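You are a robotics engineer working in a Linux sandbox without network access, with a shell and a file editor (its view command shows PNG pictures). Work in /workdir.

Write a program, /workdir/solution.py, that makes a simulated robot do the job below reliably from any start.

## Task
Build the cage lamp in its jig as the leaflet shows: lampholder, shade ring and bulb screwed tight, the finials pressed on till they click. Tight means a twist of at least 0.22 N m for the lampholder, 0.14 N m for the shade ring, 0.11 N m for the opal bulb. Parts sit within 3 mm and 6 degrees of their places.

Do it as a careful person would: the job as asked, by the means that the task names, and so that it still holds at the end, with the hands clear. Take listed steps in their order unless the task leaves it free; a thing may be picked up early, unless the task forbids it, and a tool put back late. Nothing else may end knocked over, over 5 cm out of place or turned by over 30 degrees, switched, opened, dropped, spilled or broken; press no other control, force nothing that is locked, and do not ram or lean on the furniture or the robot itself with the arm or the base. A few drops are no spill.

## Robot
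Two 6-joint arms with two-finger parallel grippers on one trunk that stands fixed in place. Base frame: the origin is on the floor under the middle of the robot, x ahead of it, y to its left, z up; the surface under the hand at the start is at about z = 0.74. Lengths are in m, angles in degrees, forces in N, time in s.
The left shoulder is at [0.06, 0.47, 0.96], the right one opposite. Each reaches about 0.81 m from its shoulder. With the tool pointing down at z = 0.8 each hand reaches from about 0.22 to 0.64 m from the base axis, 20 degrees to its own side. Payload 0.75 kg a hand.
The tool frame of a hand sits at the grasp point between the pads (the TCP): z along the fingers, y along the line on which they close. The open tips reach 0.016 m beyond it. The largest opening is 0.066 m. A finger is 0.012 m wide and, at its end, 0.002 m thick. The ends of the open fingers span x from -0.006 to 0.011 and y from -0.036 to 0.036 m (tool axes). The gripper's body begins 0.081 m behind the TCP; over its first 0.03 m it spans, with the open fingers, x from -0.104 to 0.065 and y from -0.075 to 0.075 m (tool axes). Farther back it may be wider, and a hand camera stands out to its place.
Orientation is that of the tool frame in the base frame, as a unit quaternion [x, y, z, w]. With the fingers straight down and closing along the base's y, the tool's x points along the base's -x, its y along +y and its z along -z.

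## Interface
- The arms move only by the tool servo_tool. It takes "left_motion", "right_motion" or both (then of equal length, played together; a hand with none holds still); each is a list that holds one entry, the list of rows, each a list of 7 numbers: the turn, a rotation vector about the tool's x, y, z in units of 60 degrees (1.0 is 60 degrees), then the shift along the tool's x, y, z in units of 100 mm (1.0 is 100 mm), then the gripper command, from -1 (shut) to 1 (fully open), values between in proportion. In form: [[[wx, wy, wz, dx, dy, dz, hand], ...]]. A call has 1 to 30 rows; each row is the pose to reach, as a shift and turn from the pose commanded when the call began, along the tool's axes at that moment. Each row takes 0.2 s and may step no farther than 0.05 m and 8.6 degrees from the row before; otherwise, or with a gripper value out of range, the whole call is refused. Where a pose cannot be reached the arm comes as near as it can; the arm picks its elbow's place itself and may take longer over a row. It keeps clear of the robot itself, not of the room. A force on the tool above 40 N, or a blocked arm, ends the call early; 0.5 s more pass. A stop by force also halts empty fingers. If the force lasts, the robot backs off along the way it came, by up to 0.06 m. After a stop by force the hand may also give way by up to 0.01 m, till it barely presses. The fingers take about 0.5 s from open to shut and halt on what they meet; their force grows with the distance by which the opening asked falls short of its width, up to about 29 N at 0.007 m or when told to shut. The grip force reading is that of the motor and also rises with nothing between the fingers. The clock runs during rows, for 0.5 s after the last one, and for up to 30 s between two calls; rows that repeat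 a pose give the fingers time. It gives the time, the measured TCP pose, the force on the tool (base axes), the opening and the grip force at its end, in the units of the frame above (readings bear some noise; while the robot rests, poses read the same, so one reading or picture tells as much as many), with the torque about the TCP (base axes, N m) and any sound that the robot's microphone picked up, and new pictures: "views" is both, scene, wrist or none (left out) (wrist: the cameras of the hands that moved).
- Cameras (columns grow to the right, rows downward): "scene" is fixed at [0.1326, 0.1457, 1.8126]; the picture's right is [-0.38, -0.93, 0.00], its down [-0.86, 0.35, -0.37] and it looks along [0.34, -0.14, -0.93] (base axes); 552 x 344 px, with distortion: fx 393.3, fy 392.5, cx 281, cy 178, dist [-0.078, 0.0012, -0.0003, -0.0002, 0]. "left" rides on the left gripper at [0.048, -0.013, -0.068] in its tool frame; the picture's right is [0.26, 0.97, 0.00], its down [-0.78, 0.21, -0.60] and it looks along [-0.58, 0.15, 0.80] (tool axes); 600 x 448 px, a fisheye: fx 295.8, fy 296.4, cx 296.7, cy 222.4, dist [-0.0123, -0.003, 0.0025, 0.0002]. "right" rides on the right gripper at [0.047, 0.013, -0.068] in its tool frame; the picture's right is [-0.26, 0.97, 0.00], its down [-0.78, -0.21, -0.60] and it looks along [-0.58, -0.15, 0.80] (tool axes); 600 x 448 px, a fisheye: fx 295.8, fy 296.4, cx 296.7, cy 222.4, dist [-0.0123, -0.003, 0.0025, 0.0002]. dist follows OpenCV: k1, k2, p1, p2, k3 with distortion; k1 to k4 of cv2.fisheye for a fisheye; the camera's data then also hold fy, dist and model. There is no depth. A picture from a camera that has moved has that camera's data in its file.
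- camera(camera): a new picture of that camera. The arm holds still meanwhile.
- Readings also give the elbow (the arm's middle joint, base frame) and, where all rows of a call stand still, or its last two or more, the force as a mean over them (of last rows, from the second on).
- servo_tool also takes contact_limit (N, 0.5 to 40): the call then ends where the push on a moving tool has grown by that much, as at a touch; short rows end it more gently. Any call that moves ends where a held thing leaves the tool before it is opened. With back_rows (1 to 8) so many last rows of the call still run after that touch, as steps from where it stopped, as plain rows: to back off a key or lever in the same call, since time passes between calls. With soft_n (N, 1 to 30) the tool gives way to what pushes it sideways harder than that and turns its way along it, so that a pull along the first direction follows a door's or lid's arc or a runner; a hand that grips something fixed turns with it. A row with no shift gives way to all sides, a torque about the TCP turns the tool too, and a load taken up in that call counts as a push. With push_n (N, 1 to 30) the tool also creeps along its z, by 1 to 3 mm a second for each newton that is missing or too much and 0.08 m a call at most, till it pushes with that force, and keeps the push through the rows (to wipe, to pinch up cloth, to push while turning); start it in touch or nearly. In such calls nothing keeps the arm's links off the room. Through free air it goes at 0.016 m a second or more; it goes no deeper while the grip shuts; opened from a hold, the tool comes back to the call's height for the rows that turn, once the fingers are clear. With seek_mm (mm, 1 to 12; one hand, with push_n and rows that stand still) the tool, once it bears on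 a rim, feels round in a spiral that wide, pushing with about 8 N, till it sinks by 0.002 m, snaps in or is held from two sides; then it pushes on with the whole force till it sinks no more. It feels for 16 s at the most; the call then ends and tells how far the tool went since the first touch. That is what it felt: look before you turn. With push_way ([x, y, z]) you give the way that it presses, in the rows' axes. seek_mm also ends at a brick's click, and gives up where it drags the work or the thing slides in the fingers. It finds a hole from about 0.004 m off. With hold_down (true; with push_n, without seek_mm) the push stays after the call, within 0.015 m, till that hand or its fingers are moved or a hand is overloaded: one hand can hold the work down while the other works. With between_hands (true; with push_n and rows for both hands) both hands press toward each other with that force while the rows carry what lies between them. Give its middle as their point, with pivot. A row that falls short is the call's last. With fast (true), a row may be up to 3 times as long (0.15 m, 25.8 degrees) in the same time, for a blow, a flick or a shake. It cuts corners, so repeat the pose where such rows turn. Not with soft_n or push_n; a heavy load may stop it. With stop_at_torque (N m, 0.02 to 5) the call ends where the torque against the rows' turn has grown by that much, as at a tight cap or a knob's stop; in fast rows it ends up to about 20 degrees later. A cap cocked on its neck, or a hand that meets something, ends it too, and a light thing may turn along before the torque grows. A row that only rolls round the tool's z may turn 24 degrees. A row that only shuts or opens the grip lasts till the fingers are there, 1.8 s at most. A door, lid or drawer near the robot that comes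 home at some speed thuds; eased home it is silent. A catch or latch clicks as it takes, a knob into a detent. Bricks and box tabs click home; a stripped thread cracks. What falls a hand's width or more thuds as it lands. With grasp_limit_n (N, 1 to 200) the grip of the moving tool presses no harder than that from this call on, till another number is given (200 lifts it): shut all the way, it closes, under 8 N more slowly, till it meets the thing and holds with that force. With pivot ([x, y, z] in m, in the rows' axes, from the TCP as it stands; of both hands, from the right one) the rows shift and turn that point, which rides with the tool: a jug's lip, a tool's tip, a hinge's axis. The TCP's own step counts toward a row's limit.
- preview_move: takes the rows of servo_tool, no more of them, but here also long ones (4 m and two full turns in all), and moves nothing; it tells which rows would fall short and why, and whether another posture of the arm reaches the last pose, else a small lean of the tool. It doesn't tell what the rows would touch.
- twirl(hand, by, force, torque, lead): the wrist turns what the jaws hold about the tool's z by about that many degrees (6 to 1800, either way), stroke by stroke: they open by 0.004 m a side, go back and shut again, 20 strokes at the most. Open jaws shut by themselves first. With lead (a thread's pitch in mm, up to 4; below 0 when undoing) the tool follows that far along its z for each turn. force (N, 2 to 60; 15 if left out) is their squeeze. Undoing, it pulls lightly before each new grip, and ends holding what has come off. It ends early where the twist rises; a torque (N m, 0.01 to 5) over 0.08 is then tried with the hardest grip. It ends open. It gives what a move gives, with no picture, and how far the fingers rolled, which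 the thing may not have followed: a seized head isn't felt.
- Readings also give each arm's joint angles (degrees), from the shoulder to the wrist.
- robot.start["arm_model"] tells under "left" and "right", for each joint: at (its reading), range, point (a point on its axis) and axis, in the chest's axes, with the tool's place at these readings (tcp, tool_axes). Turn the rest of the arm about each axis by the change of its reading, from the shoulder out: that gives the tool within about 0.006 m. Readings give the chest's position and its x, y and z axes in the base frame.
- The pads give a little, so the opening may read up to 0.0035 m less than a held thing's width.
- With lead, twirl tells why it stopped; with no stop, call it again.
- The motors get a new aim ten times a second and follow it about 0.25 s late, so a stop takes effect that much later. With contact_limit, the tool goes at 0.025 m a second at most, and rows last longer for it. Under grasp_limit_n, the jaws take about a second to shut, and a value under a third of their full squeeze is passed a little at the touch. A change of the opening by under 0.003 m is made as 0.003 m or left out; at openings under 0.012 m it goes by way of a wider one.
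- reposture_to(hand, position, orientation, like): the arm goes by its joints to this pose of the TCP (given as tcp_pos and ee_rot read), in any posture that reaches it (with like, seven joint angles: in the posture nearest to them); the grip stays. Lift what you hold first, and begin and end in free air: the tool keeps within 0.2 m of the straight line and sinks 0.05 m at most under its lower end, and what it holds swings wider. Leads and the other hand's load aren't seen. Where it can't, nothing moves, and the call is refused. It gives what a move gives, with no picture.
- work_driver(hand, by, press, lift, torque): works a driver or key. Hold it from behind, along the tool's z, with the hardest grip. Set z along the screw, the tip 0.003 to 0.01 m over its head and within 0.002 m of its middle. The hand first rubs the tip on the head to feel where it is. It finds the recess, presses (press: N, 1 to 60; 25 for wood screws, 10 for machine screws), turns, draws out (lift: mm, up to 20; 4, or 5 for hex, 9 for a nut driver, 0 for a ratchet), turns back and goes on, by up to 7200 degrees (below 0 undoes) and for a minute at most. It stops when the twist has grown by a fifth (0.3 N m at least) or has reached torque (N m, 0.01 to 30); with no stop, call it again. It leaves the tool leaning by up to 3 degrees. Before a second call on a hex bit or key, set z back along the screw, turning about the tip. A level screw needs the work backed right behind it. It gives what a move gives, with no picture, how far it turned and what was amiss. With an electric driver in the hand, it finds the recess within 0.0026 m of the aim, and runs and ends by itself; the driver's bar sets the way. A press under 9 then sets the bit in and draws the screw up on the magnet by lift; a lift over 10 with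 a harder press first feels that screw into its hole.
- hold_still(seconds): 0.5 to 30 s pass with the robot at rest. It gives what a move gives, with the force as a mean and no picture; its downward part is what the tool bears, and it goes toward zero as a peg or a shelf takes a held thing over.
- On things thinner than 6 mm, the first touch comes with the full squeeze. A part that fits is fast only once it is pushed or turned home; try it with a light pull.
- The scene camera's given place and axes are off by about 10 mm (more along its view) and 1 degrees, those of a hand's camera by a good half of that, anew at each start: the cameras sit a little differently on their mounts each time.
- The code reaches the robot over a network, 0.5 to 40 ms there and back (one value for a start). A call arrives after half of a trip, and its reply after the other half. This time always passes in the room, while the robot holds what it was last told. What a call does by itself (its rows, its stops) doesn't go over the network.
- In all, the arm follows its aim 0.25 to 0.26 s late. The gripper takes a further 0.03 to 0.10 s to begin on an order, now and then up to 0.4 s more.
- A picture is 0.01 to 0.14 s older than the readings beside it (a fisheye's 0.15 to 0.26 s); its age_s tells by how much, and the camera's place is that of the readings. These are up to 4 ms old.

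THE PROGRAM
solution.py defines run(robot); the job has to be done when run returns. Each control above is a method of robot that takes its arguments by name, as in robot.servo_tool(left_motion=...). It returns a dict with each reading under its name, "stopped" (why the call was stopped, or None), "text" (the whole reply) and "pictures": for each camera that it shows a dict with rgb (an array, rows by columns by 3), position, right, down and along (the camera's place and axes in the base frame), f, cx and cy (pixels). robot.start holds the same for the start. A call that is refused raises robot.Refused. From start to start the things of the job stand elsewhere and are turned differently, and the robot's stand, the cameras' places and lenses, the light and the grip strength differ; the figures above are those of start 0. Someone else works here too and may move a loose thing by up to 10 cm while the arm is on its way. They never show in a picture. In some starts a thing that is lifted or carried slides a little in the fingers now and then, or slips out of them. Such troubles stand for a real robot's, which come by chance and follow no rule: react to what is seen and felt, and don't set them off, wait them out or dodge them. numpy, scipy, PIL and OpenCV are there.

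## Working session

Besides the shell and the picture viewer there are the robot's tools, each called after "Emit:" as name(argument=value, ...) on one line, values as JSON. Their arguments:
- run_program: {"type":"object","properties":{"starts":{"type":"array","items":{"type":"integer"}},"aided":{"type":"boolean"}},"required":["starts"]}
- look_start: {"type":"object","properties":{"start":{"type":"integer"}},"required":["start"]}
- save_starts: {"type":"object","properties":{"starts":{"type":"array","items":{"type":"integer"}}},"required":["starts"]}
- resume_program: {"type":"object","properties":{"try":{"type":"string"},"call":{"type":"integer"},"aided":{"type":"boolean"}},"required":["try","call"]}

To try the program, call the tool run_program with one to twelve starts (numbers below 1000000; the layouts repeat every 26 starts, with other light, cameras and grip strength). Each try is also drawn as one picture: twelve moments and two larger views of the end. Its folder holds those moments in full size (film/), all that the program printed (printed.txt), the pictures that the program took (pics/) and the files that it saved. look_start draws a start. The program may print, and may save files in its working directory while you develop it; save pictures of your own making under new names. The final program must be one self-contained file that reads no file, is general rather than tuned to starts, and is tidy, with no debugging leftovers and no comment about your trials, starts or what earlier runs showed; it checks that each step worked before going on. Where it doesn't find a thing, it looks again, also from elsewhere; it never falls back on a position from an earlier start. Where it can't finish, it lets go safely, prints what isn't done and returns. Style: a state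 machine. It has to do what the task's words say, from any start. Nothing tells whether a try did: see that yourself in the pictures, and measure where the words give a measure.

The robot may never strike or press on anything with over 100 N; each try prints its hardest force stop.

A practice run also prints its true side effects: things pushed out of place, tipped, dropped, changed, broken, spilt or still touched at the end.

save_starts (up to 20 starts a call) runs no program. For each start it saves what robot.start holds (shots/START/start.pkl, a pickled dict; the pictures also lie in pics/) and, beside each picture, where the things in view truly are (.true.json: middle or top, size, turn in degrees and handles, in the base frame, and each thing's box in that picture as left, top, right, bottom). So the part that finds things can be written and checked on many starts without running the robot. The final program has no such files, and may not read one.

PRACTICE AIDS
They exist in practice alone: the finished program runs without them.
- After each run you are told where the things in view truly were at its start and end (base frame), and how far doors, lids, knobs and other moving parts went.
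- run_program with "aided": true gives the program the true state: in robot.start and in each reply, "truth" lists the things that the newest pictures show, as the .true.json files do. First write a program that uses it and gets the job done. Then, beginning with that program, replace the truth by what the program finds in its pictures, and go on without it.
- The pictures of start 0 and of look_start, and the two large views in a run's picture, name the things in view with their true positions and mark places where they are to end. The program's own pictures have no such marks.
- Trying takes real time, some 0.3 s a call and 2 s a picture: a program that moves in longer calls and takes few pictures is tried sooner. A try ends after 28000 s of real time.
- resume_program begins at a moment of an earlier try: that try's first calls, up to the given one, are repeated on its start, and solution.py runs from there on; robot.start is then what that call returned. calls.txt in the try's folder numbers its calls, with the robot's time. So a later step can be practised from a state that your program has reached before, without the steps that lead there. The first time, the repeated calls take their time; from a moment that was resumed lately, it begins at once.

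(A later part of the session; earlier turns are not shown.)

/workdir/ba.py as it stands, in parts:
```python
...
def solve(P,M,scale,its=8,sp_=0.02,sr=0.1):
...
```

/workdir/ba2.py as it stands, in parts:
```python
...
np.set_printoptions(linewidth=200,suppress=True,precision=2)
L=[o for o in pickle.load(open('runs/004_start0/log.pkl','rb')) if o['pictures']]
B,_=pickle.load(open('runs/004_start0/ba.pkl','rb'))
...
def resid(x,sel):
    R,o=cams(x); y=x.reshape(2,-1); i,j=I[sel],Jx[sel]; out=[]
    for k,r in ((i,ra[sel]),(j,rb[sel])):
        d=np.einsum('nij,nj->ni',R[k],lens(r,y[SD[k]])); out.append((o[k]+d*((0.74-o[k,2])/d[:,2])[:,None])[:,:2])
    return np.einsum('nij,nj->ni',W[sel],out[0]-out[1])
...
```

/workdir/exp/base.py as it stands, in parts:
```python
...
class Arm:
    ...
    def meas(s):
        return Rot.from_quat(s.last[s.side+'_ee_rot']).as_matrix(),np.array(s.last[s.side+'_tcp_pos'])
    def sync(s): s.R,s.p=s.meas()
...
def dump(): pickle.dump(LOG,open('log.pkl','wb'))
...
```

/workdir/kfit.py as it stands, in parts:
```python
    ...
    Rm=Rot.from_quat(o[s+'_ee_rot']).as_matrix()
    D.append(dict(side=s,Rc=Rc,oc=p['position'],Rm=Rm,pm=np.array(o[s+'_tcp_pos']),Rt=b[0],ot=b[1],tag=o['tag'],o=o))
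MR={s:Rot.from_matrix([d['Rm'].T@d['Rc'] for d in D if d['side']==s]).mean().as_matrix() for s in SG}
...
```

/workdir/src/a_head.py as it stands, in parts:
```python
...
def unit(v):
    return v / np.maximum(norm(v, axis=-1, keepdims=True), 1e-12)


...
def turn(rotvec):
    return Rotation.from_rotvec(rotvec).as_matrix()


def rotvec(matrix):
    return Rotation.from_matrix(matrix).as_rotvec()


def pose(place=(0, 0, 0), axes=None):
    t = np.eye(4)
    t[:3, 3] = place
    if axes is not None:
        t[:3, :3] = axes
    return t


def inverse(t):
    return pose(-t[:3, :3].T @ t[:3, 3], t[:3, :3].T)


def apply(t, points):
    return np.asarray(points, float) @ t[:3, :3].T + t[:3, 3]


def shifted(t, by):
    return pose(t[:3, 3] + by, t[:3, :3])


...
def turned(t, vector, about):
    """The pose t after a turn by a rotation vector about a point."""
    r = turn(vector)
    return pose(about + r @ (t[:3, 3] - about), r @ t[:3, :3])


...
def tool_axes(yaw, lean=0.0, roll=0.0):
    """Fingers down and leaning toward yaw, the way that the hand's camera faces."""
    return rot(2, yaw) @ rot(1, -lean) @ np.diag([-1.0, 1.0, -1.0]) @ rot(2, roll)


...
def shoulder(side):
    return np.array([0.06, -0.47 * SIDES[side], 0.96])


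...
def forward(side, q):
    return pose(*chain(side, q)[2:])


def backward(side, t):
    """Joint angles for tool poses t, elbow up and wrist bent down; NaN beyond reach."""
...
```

View /workdir/v/a.png

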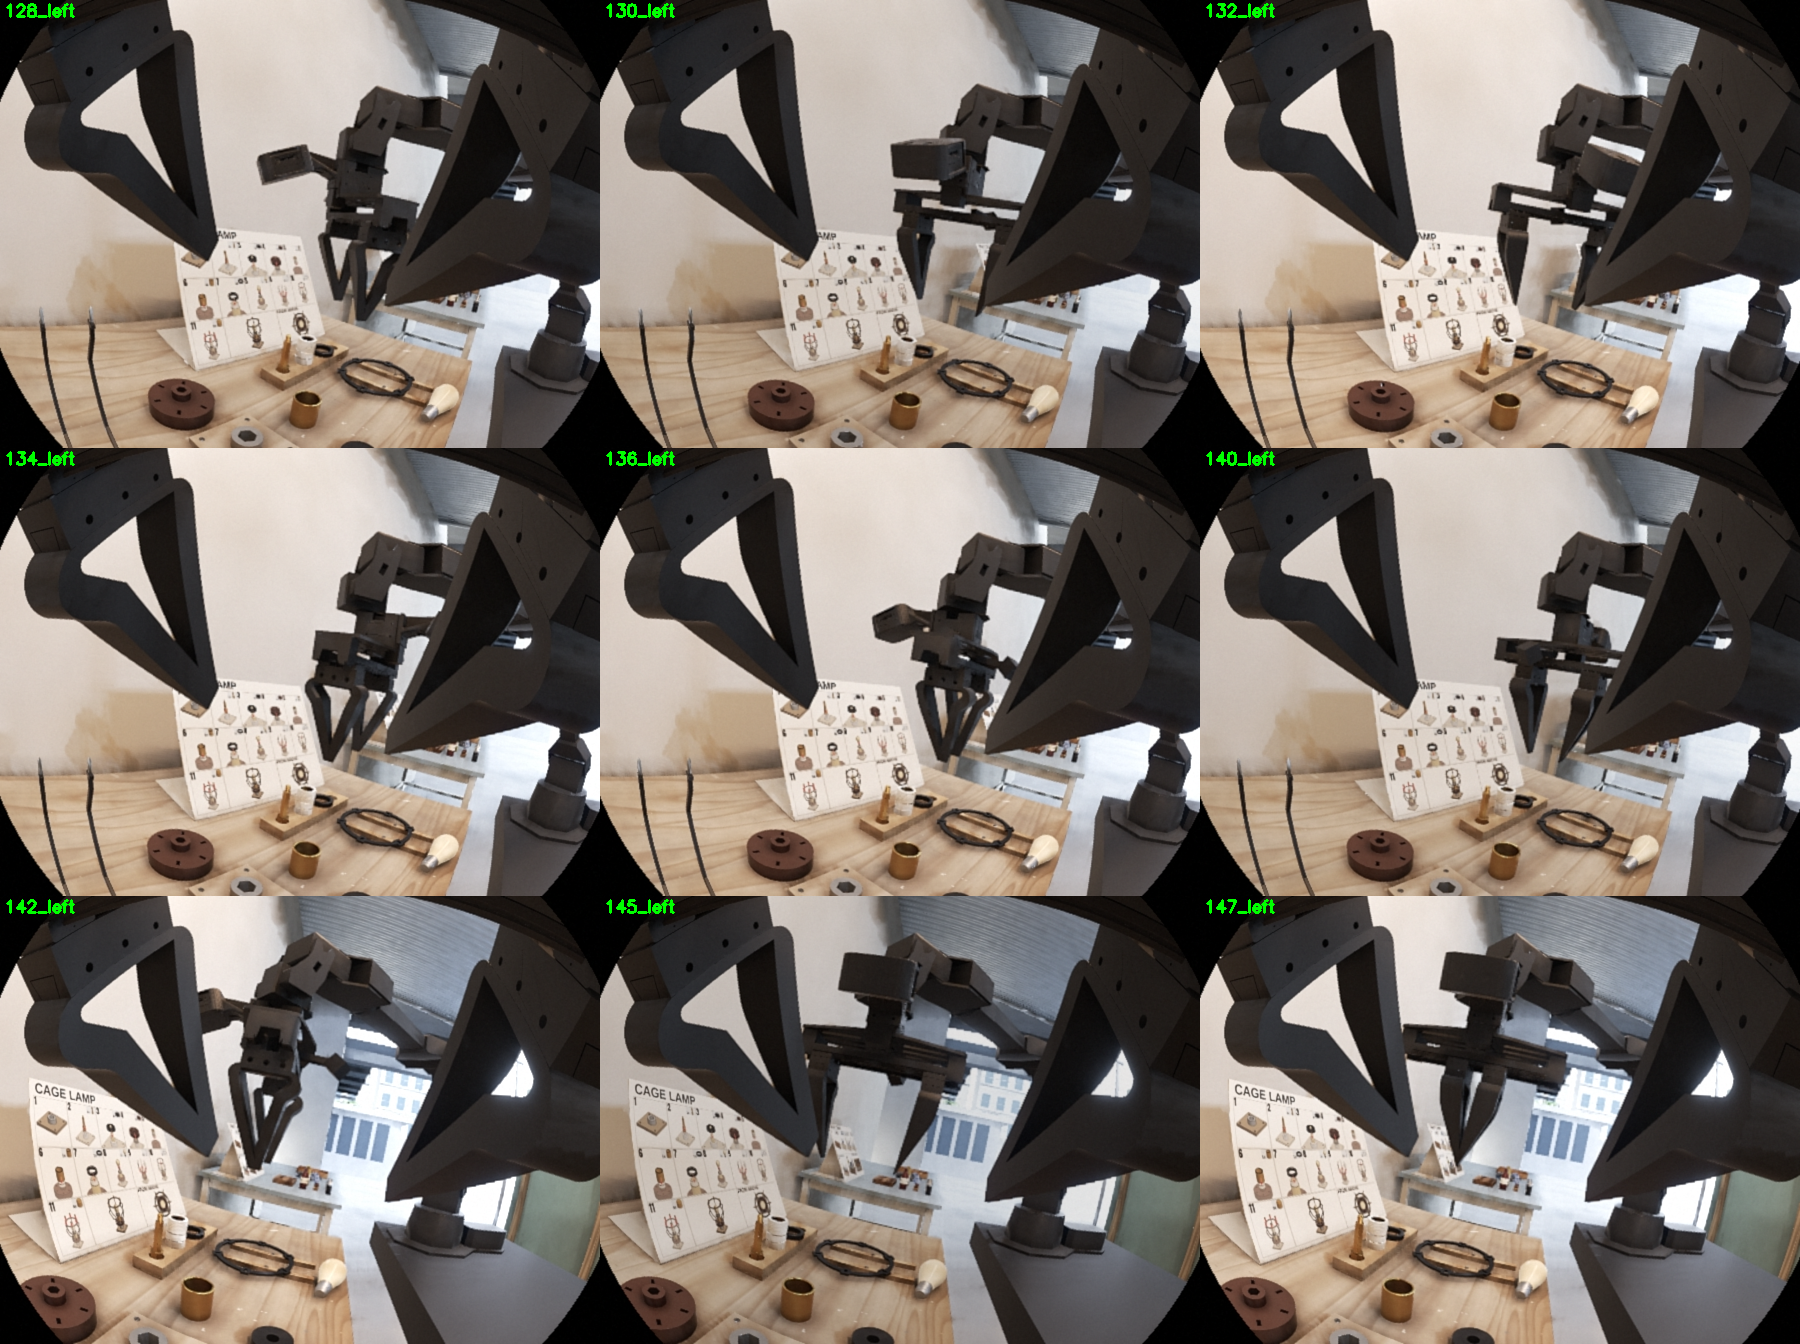

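```bash
cd /workdir; cat > src/b_views.py <<'E'
# ------------------------------------------------------------- calibration

class Linkage:
    """One arm as it truly is. Its errors: joint offsets, tilt and shift of its foot, and
    turn and shift of its camera."""

    SPREAD = np.r_[rad([1, 1, 1, 3, 3, 3, 0.5, 0.5]), [0.0015] * 3, rad([0.7] * 3), [0.008] * 3]

    def __init__(self, side):
        self.side = side
        self.errors = np.zeros(len(self.SPREAD))
        self.mount = None

    def foot(self, errors=None):
        e = self.errors if errors is None else errors
        return shifted(turned(np.eye(4), np.r_[e[6:8], 0], shoulder(self.side)), e[8:11])

    def tool(self, q, errors=None):
        """The true pose of the tool at the joint readings q."""
        e = self.errors if errors is None else errors
        return self.foot(e) @ forward(self.side, q + e[:6])

    def joints(self, t):
        """The joint readings at which the tool truly has the poses t."""
        return backward(self.side, inverse(self.foot()) @ t) - self.errors[:6]

    def lens(self, errors=None):
        e = self.errors if errors is None else errors
        return pose(self.mount[:3, 3] + e[14:], turn(e[11:14]) @ self.mount[:3, :3])

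    def camera(self, q, errors=None):
        return self.tool(q, errors) @ self.lens(errors)


def told_pose(reply, side):
    return pose(reply[side + "_tcp_pos"], Rotation.from_quat(reply[side + "_ee_rot"]).as_matrix())


def told_camera(picture):
    axes = np.array([picture["right"], picture["down"], picture["along"]]).T
    return pose(picture["position"], Rotation.from_matrix(axes).as_matrix())


class View:
    """A picture of a hand's fisheye camera, with the place that it was taken from."""

    def __init__(self, linkage, picture, width):
        self.linkage, self.picture, self.width = linkage, picture, width
        self.rgb = np.asarray(picture["rgb"], np.float32)
        self.focal = np.array([picture["f"], picture["fy"]])
        self.middle = np.array([picture["cx"], picture["cy"]])
        self.nudge = np.zeros(6)
        self.locate()

    def locate(self):
        link = self.linkage
        self.q = backward(link.side, told_camera(self.picture) @ inverse(link.mount))
        t = link.camera(self.q)
        self.camera = pose(t[:3, 3] + self.nudge[:3], turn(self.nudge[3:]) @ t[:3, :3])
        self.eye = self.camera[:3, 3]
        self.tool = self.camera @ inverse(link.lens())

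    def project(self, points):
        c = (points - self.eye) @ self.camera[:3, :3]
        r = np.hypot(c[..., 0], c[..., 1]) + 1e-12
        angle = np.arctan2(r, c[..., 2])
        bent = angle * np.polyval(np.r_[self.picture["dist"][3::-1], 1], np.minimum(angle, 1.3) ** 2)
        return c[..., :2] * (bent / r)[..., None] * self.focal + self.middle

    def inside(self, pixels, border=3):
        size = np.array(self.rgb.shape[1::-1])
        return (((pixels > border) & (pixels < size - 1 - border)).all(-1)
                & (norm((pixels - self.middle) / self.focal, axis=-1) < 1.03))


def sample(image, pixels):
    """The image's values at any array of pixel places."""
    flat = np.asarray(pixels, np.float32).reshape(-1, 2)
    count = len(flat)
    flat = np.vstack([flat, np.zeros((-count % 512, 2), np.float32)]).reshape(-1, 512, 2)
    values = cv2.remap(image, flat, None, cv2.INTER_LINEAR, borderMode=cv2.BORDER_REPLICATE)
    return values.reshape((-1,) + image.shape[2:])[:count].reshape(pixels.shape[:-1] + image.shape[2:])


def blur(image, sigma):
    return cv2.GaussianBlur(image, (0, 0), sigma)


class Grain:
    """The wood grain of the table top as one view shows it from straight above."""

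    CORNER, EXTENT, HALF = np.array([0.14, -0.7]), np.array([0.62, 1.3]), 11

    def __init__(self, view, cell, raised_things):
        self.view, self.cell = view, cell
        cells = np.indices((self.EXTENT / cell).astype(int)).transpose(1, 2, 0)
        points = self.place(cells)
        pixels = view.project(points)
        red = blur(view.rgb[..., 0], 1.2)
        bright = cv2.erode(np.float32(red > 0.6 * np.percentile(red, 75)), np.ones((7, 7)))
        smear = ((points - view.eye) ** 2).sum(-1) / (view.eye[2] - TABLE) / view.focal[0]
        good = np.float32((sample(bright, pixels) > 0.99) & view.inside(pixels) & (smear < 2.2 * cell))
        for corners in raised_things:
            below = corners[corners[:, 2] < view.eye[2] - 0.01] - view.eye
            shadow = view.eye[:2] + below[:, :2] * (TABLE - view.eye[2]) / below[:, 2:]
            outline = cv2.convexHull(np.int32((shadow - self.CORNER) / cell)[:, ::-1].copy())
            cv2.fillConvexPoly(good, outline, 0)
        light = sample(np.log(view.rgb[..., 1:].mean(-1) + 10), pixels) * good
        fine, broad = (blur(light, s) / (blur(good, s) + 1e-6) for s in (1, 4))
        self.image = np.tanh((fine - broad) / 0.04) * good
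        self.whole = cv2.erode(good, np.ones((2 * self.HALF + 1,) * 2), borderValue=0) > 0
        self.richness = cv2.cornerMinEigenVal(self.image, 2 * self.HALF - 3)

    def place(self, cells):
        flat = self.CORNER + self.cell * cells
        return np.concatenate([flat, np.full(flat.shape[:-1] + (1,), TABLE)], -1)

    def shared(self, other):
        return np.argwhere((self.whole & other.whole)[::self.HALF, ::self.HALF]) * self.HALF

    def matches(self, other, reach, most=70):
        """Rays of both cameras to the same bits of grain, and how sharply each bit is set."""
        h, far = self.HALF, self.HALF + reach
        spots = self.shared(other)
        spots = spots[((spots >= far) & (spots < np.array(self.image.shape) - far)).all(1)]
        found = []
        for i, j in spots[np.argsort(-self.richness[tuple(spots.T)])[:most]]:
            score = cv2.matchTemplate(other.image[i - far:i + far + 1, j - far:j + far + 1],
                                      self.image[i - h:i + h + 1, j - h:j + h + 1], cv2.TM_CCOEFF_NORMED)
            _, top, _, (x, y) = cv2.minMaxLoc(score)
            if top < 0.72 or min(x, y) == 0 or max(x, y) == 2 * reach:
                continue
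            n = score[y - 1:y + 2, x - 1:x + 2]
            skew = (n[0, 2] + n[2, 0] - n[2, 2] - n[0, 0]) / 4
            bend = np.array([[2 * top - n[0, 1] - n[2, 1], skew], [skew, 2 * top - n[1, 0] - n[1, 2]]])
            sharp, ways = np.linalg.eigh(bend)
            if sharp[0] < 0.002:
                continue
            part = np.linalg.solve(bend, [n[2, 1] - n[0, 1], n[1, 2] - n[1, 0]]) / 2
            if np.abs(part).max() < 1.2:
                weight = ways * np.sqrt(np.maximum(sharp - 0.01, 1e-4) / (1.02 - top)) @ ways.T
                found.append(np.r_[i, j, i + y - reach + part[0], j + x - reach + part[1], weight.ravel()])
        found = np.reshape(found, (-1, 8))
        return (apply(inverse(self.view.camera), self.place(found[:, :2])),
                apply(inverse(other.view.camera), self.place(found[:, 2:4])),
                found[:, 4:].reshape(-1, 2, 2) / self.cell)


def table_hits(cameras, rays):
    """Where the rays meet the table, and how that changes with each camera's pose."""
    eye, way = cameras[:, :3, 3], np.einsum("nij,nj->ni", cameras[:, :3, :3], rays)
    way = way * (TABLE - eye[:, 2:]) / way[:, 2:]
    slide = np.concatenate([np.tile(np.eye(2), (len(way), 1, 1)), -way[:, :2, None] / way[:, 2:, None]], 2)
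    return (eye + way)[:, :2], np.concatenate([slide, np.cross(way[:, None], slide)], 2)


def camera_slopes(view):
    """How a view's camera pose changes with its arm's errors."""
    link, step = view.linkage, 1e-5
    now = link.camera(view.q)
    then = [link.camera(view.q, link.errors + step * e) for e in np.eye(len(link.errors))]
    return np.array([np.r_[t[:3, 3] - now[:3, 3], rotvec(t[:3, :3] @ now[:3, :3].T)] for t in then]).T / step


def calibrate(views, cell, reach, raised_things=()):
    """Sets both arms' errors so that all views agree on the table's grain.
    Returns the number of agreeing bits of grain for each view."""
    grains = [Grain(v, cell, raised_things) for v in views]
    pairs = {(i, j): a.matches(b, reach) for j, b in enumerate(grains) for i, a in enumerate(grains[:j])}
    first, second = (np.concatenate([np.full(len(m[0]), k[n]) for k, m in pairs.items()]) for n in (0, 1))
    rays_a, rays_b, weight = (np.concatenate([m[n] for m in pairs.values()]) for n in range(3))
    links = sorted({v.linkage for v in views}, key=lambda link: link.side)
    size, count = len(Linkage.SPREAD), len(views)
    spread = np.concatenate([Linkage.SPREAD for _ in links] + [[0.0003] * 3 + [0.001] * 3] * count)
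    rows = np.arange(len(first))
    for scale in np.maximum(0.3, 0.5 * reach * 0.65 ** np.arange(12)):
        cameras = np.array([v.camera for v in views])
        hit_a, slope_a = table_hits(cameras[first], rays_a)
        hit_b, slope_b = table_hits(cameras[second], rays_b)
        miss = np.einsum("nij,nj->ni", weight, hit_a - hit_b)
        slopes = np.zeros((len(miss), count, 2, 6))
        for index, slope in ((first, slope_a), (second, -slope_b)):
            slopes[rows, index] = weight @ slope
            slopes[rows, index, :, 2] -= miss / (2 * (cameras[index, 2, 3:] - TABLE))
        trust = 0.3 / scale / (1 + (miss ** 2).sum(1) / scale ** 2)
        slopes = (slopes * trust[:, None, None, None]).transpose(0, 2, 1, 3).reshape(-1, 6 * count)
        share = np.hstack([np.zeros((6 * count, size * len(links))), np.eye(6 * count)])
        for n, view in enumerate(views):
            k = links.index(view.linkage)
            share[6 * n:6 * n + 6, size * k:size * (k + 1)] = camera_slopes(view)
        now = np.concatenate([link.errors for link in links] + [v.nudge for v in views])
        now -= np.linalg.solve(share.T @ (slopes.T @ slopes) @ share + np.diag(spread ** -2),
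                               share.T @ (slopes.T @ (miss * trust[:, None]).ravel()) + now / spread ** 2)
        for k, link in enumerate(links):
            link.errors = now[size * k:size * (k + 1)]
        for view, nudge in zip(views, now[size * len(links):].reshape(-1, 6)):
            view.nudge = nudge
            view.locate()
    agreed = norm(miss, axis=1) < 0.4
    return np.bincount(np.r_[first[agreed], second[agreed]], minlength=count)


E
cat > dev.py <<'E'
import glob,pickle,time,sys,os
for f in sorted(glob.glob('/workdir/src/[a-y]_*.py')): exec(compile(open(f).read(),f,'exec'))
np.set_printoptions(linewidth=220,suppress=True,precision=2)
def old_views(run,links,tags=None):
    L=[o for o in pickle.load(open(run+'/log.pkl','rb')) if o['pictures'] and 'time_s' in o and (tags is None or o['tag'] in tags)]
    for s,l in links.items():
        if l.mount is None:
            m=[inverse(told_pose(o,s))@told_camera(o['pictures'][s]) for o in L if o['side']==s]
            l.mount=pose(np.mean([a[:3,3] for a in m],0),Rotation.from_matrix([a[:3,:3] for a in m]).mean().as_matrix())
    V=[]
    for o in L:
        v=View(links[o['side']],o['pictures'][o['side']],o[o['side']+'_width']); v.o=o; V.append(v)
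    return V
def show_err(l):
    e=l.errors; print(l.side,'off',np.degrees(e[:6]),'tilt',np.degrees(e[6:8]),'shift',e[8:11]*1e3,'cam',np.degrees(e[11:14]),e[14:]*1e3)
def plane(v,o,u,w,half,size=500,gamma=0.7,tick=0.01,hw=None):
    """picture of plane through o; u right, w up"""
    hw=hw or half; n=int(size*hw/half)
    a=(np.arange(n)+0.5)/n*2*hw-hw; b=(np.arange(size)+0.5)/size*2*half-half
    P=np.array(o)+a[None,:,None]*np.array(u)-b[:,None,None]*np.array(w)
    px=v.project(P).astype(np.float32); im=cv2.remap(v.rgb,px,None,cv2.INTER_CUBIC)
    im=np.ascontiguousarray((255*(np.clip(im,0,255)/255)**gamma).astype(np.uint8)[...,::-1]); ov=im.copy()
    for k in range(-int(max(half,hw)/tick),int(max(half,hw)/tick)+1):
        x=int((k*tick+hw)/(2*hw)*n); y=int((half-k*tick)/(2*half)*size); c=(0,0,255) if k==0 else (255,100,0)
        cv2.line(ov,(x,0),(x,size),c); cv2.line(ov,(0,y),(n,y),c)
        if k%(1 if half/tick<7 else 2)==0:
            cv2.putText(im,'%g'%round(k*tick*1e3),(x+2,12),0,0.4,(0,120,0)); cv2.putText(im,'%g'%round(k*tick*1e3),(2,y-2),0,0.4,(0,120,0))
    return cv2.addWeighted(im,0.7,ov,0.3,0)
def grid(ims,cols,out='/workdir/v/a.png'):
    h=max(i.shape[0] for i in ims); w=max(i.shape[1] for i in ims)
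    ims=[np.pad(i,((0,h-i.shape[0]),(0,w-i.shape[1]),(0,0))) for i in ims]
    while len(ims)%cols: ims.append(ims[0]*0)
    cv2.imwrite(out,np.vstack([np.hstack(ims[i:i+cols]) for i in range(0,len(ims),cols)]))
def boxc(lo,hi): return np.array([[x,y,z] for x in (lo[0],hi[0]) for y in (lo[1],hi[1]) for z in (lo[2],hi[2])])
E
cat > t.py <<'E'
exec(open('dev.py').read())
J=np.array([0.475,-0.05,0.74])
RT=[boxc(*b)+J for b in [((-.065,-.065,0),(.065,.065,.03)),((0,.13,0),(.06,.45,.03)),((.07,-.43,0),(.13,-.16,.03)),((-.18,-.4,0),(.05,-.3,.015)),((.2,-.7,0),(.5,.7,0))]]
links={s:Linkage(s) for s in SIDES}
V=old_views('runs/004_start0',links,['cal'])
rng=np.random.default_rng(0)
for trial in range(3):
    for l in links.values(): l.errors=l.errors*0
    S=[V[i] for i in list(rng.choice(40,9,replace=False))+list(40+rng.choice(35,9,replace=False))]
    for v in S: v.nudge=v.nudge*0; v.locate()
    for cell,reach,rt in ((0.002,20,()),(0.0015,6,RT),(0.00125,3,RT)):
        t=time.time(); n=calibrate(S,cell,reach,rt); print(n,round(time.time()-t,1))
    for l in links.values(): show_err(l)
    print([ (links[s].tool(backward(s,pose([0.475,-0.05,0.88],tool_axes(rad(45*SIDES[s]),rad(35)))))[:3,3]*1e3) for s in SIDES])
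S=V[::2]+old_views('runs/003_start0',links,['look'])
for v in S: v.nudge=v.nudge*0; v.locate()
n=calibrate(S,0.00125,4,RT); print(n)
for l in links.values(): show_err(l)
print([ (links[s].tool(backward(s,pose([0.475,-0.05,0.88],tool_axes(rad(45*SIDES[s]),rad(35)))))[:3,3]*1e3) for s in SIDES])
pickle.dump((links,[v.nudge for v in S[-17:]]),open('cal0.pkl','wb'))
E
time python3 t.py
```

```text
[198 144 216 227 105 164 326 225  85 260 334 132 300 219 120 192 357 360] 2.1
[495 471 643 454 439 470 620 508 309 350 526 173 411 344 363 334 555 447] 3.7
[449 501 639 427 448 397 552 441 329 297 464 157 441 283 394 324 501 328] 4.1
left off [ 0.34  0.17  0.12 -2.88  0.96  0.5 ] tilt [ 0.27 -0.29] shift [-0.01 -0.48  0.79] cam [ 0.12 -0.07 -0.02] [  3.    -1.82 -11.27]
right off [ 0.38 -0.12  0.    0.51 -1.35 -4.64] tilt [-0.03 -0.09] shift [ 0.01  0.48 -0.29] cam [-0.21  0.03 -0.25] [ 4.62  0.77 -4.46]
[array([475.87, -45.72, 876.67]), array([474.52, -43.41, 884.05])]
[205 340 199  29 316 337 220  71 230 274 157 275 117 258 276 144  88  64] 2.1
[435 535 490 293 580 738 497 252 538 719 520 585 226 542 509 492 493 296] 4.1
[366 476 529 226 617 689 430 279 594 668 591 623 268 509 411 551 600 331] 4.4
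left off [ 0.38  0.26  0.12 -2.86  0.96  0.52] tilt [ 0.17 -0.39] shift [ 0.02 -0.24  0.72] cam [ 0.09 -0.05 -0.02] [  2.95  -1.97 -10.58]
right off [ 0.41  0.11  0.05  0.51 -1.48 -4.62] tilt [ 0.03 -0.26] shift [-0.02  0.24 -0.87] cam [-0.26  0.08 -0.25] [ 4.4   0.51 -5.48]
[array([475.58, -45.9 , 877.21]), array([474.35, -43.48, 882.81])]
[332 402 218 258 182 258 309 353 353 253 253 245 421 323 254 183 269 226] 2.0
[559 646 438 536 375 515 536 550 492 318 320 273 514 663 322 418 550 249] 3.8
[519 607 399 561 399 431 532 541 448 329 401 240 455 674 326 451 644 255] 4.2
left off [ 0.36  0.07  0.25 -2.89  0.97  0.54] tilt [ 0.15 -0.4 ] shift [ 0.01 -0.49  0.17] cam [ 0.16 -0.01 -0.02] [  2.57  -1.6  -10.38]
right off [ 0.41  0.12  0.01  0.5  -1.45 -4.66] tilt [ 0.   -0.25] shift [-0.01  0.49 -0.52] cam [-0.28  0.05 -0.25] [ 4.59  0.41 -5.4 ]
[array([475.63, -45.76, 878.27]), array([474.45, -43.18, 882.95])]
[ 965 1464 1601 1164 1707 1910 1688 1704 1943 2032 1987 1700 1873 1126 1138 1189 1234 1247 1584 1584  978 1421  865 1625  605  842 1732 1823 1220 1615 1121 1412 1643 1419 1143 1518  924 1634  419  418  282  901 1063
 1302 1306  803    3  235 1077 1249 1081  650  440 1146 1263]
left off [ 0.38  0.24  0.18 -2.85  0.93  0.52] tilt [ 0.19 -0.42] shift [ 0.12 -0.45  0.53] cam [ 0.11 -0.03 -0.02] [  2.78  -1.88 -10.76]
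right off [ 0.4   0.13  0.01  0.49 -1.44 -4.64] tilt [ 0.01 -0.22] shift [-0.12  0.45 -0.23] cam [-0.26  0.06 -0.25] [ 4.63  0.39 -5.28]
[array([475.61, -45.98, 876.99]), array([474.32, -43.32, 882.95])]
real	0m59.528s
user	1m4.381s
sys	0m3.691s
```

```bash
cd /workdir; cat >> dev.py <<'E'
def cal0():
    links,nud=pickle.load(open('/workdir/cal0.pkl','rb')); V=old_views('/workdir/runs/003_start0',links,['look'])
    for v,n in zip(V,nud): v.nudge=n; v.locate()
    return links,V
def top(v,c,half,**k): return plane(v,c,[0,-1,0],[1,0,0],half,**k)
def side(v,c,half,**k):
    d=unit((np.array(c)-v.eye)*[1,1,0]); return plane(v,c,np.cross(d,UP),UP,half,**k)
E
cat > t.py <<'E'
exec(open('dev.py').read())
links,V=cal0()
grid([top(V[8],[.475,-.05,.75],.07,size=450),top(V[16],[.475,-.05,.75],.07,size=450),top(V[8],[.475,-.05,.77],.025,size=450,tick=.005),top(V[5],[.475,-.05,.77],.025,size=450,tick=.005),
 top(V[9],[.595,-.029,.766],.06,size=450),top(V[8],[.595,-.029,.766],.06,size=450),top(V[9],[.595,-.029,.78],.02,size=450,tick=.005),top(V[8],[.595,-.029,.78],.02,size=450,tick=.005),
 side(V[0],[.575,-.245,.79],.06,size=450),side(V[1],[.574,-.31,.79],.04,size=450),top(V[3],[.436,-.397,.757],.09,size=450),top(V[5],[.352,-.149,.756],.03,size=450,tick=.005)],4)
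E
python3 t.py
```

```text
(no output)
```

View /workdir/v/a.png

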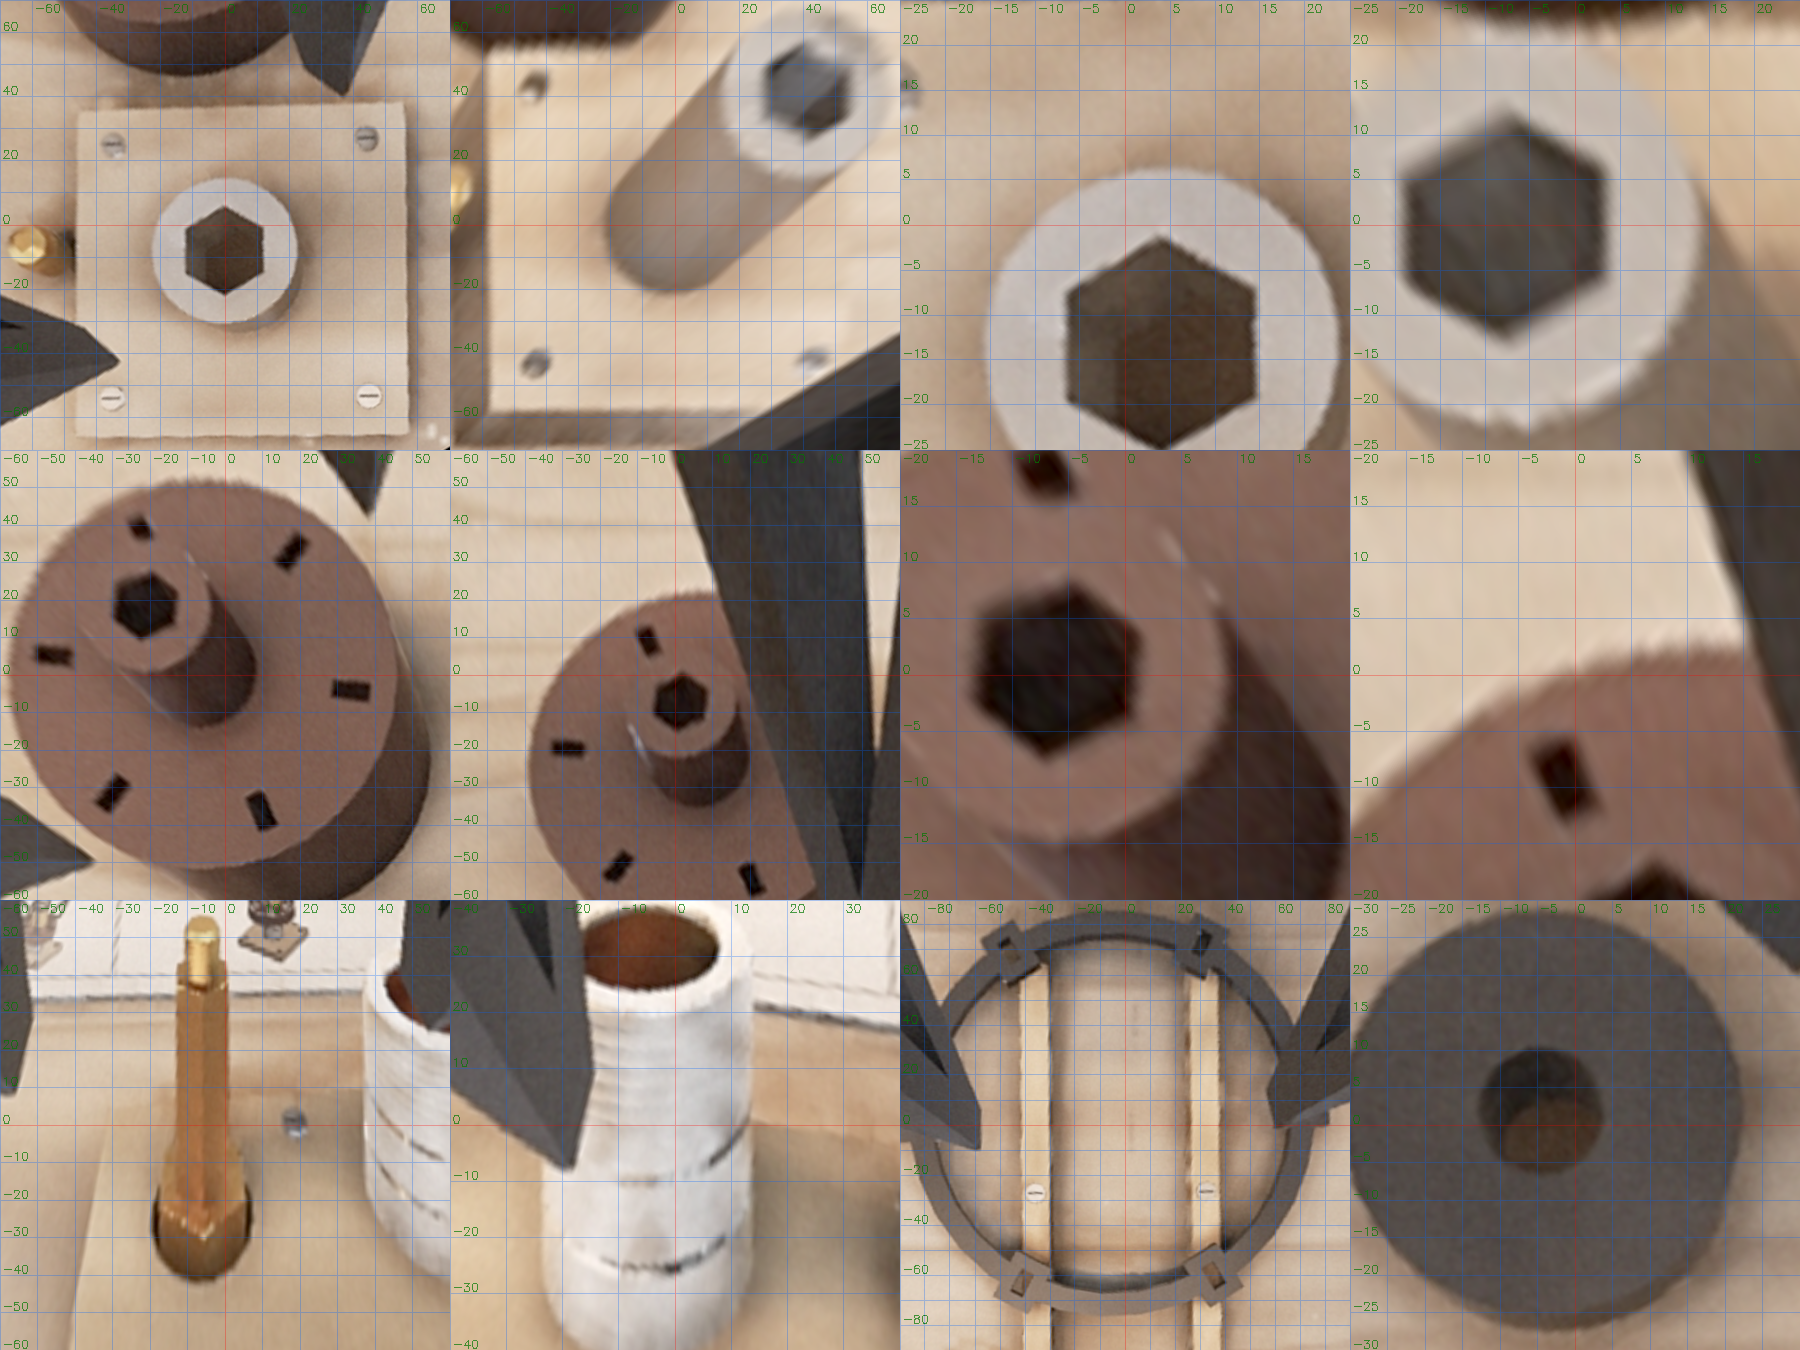

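```bash
cd /workdir
sed -i 's/\[0.0015\] \* 3, rad/[0.003] * 3, rad/' src/b_views.py
cat > t.py <<'E'
exec(open('dev.py').read())
links,V=cal0()
G=old_views('runs/005_start0',links,['grip'])
def tool(v): return links['right'].tool(backward('right',told_pose(v.o,'right')))
ims=[]
for k,ax,off in ((7,0,0.033),(7,0,0),(9,1,0)):
    v=G[k]; T=tool(v); print(apply(inverse(T),v.eye),T[:3,3])
    ims.append(plane(v,apply(T,[0,off,-0.06 if off==0 else -0.03]),T[:3,ax],-T[:3,2],0.13 if off==0 else 0.06,size=600,gamma=0.45))
v=V[10]; ims.append(plane(v,[0.523,0.121,0.85],[1,0,0],UP,0.11,size=600,gamma=0.6))
ims.append(plane(v,[0.523,0.121,0.93],[1,0,0],UP,0.03,size=600,gamma=0.6,tick=0.005))
ims.append(plane(v,[0.50,0.121,0.78],[1,0,0],UP,0.03,size=600,gamma=0.6,tick=0.005))
grid(ims,3)
E
python3 t.py
```

```text
[ 0.04  0.26 -0.01] [ 0.4  -0.09  1.  ]
[ 0.04  0.26 -0.01] [ 0.4  -0.09  1.  ]
[-0.26  0.04 -0.01] [ 0.4  -0.09  1.  ]
```

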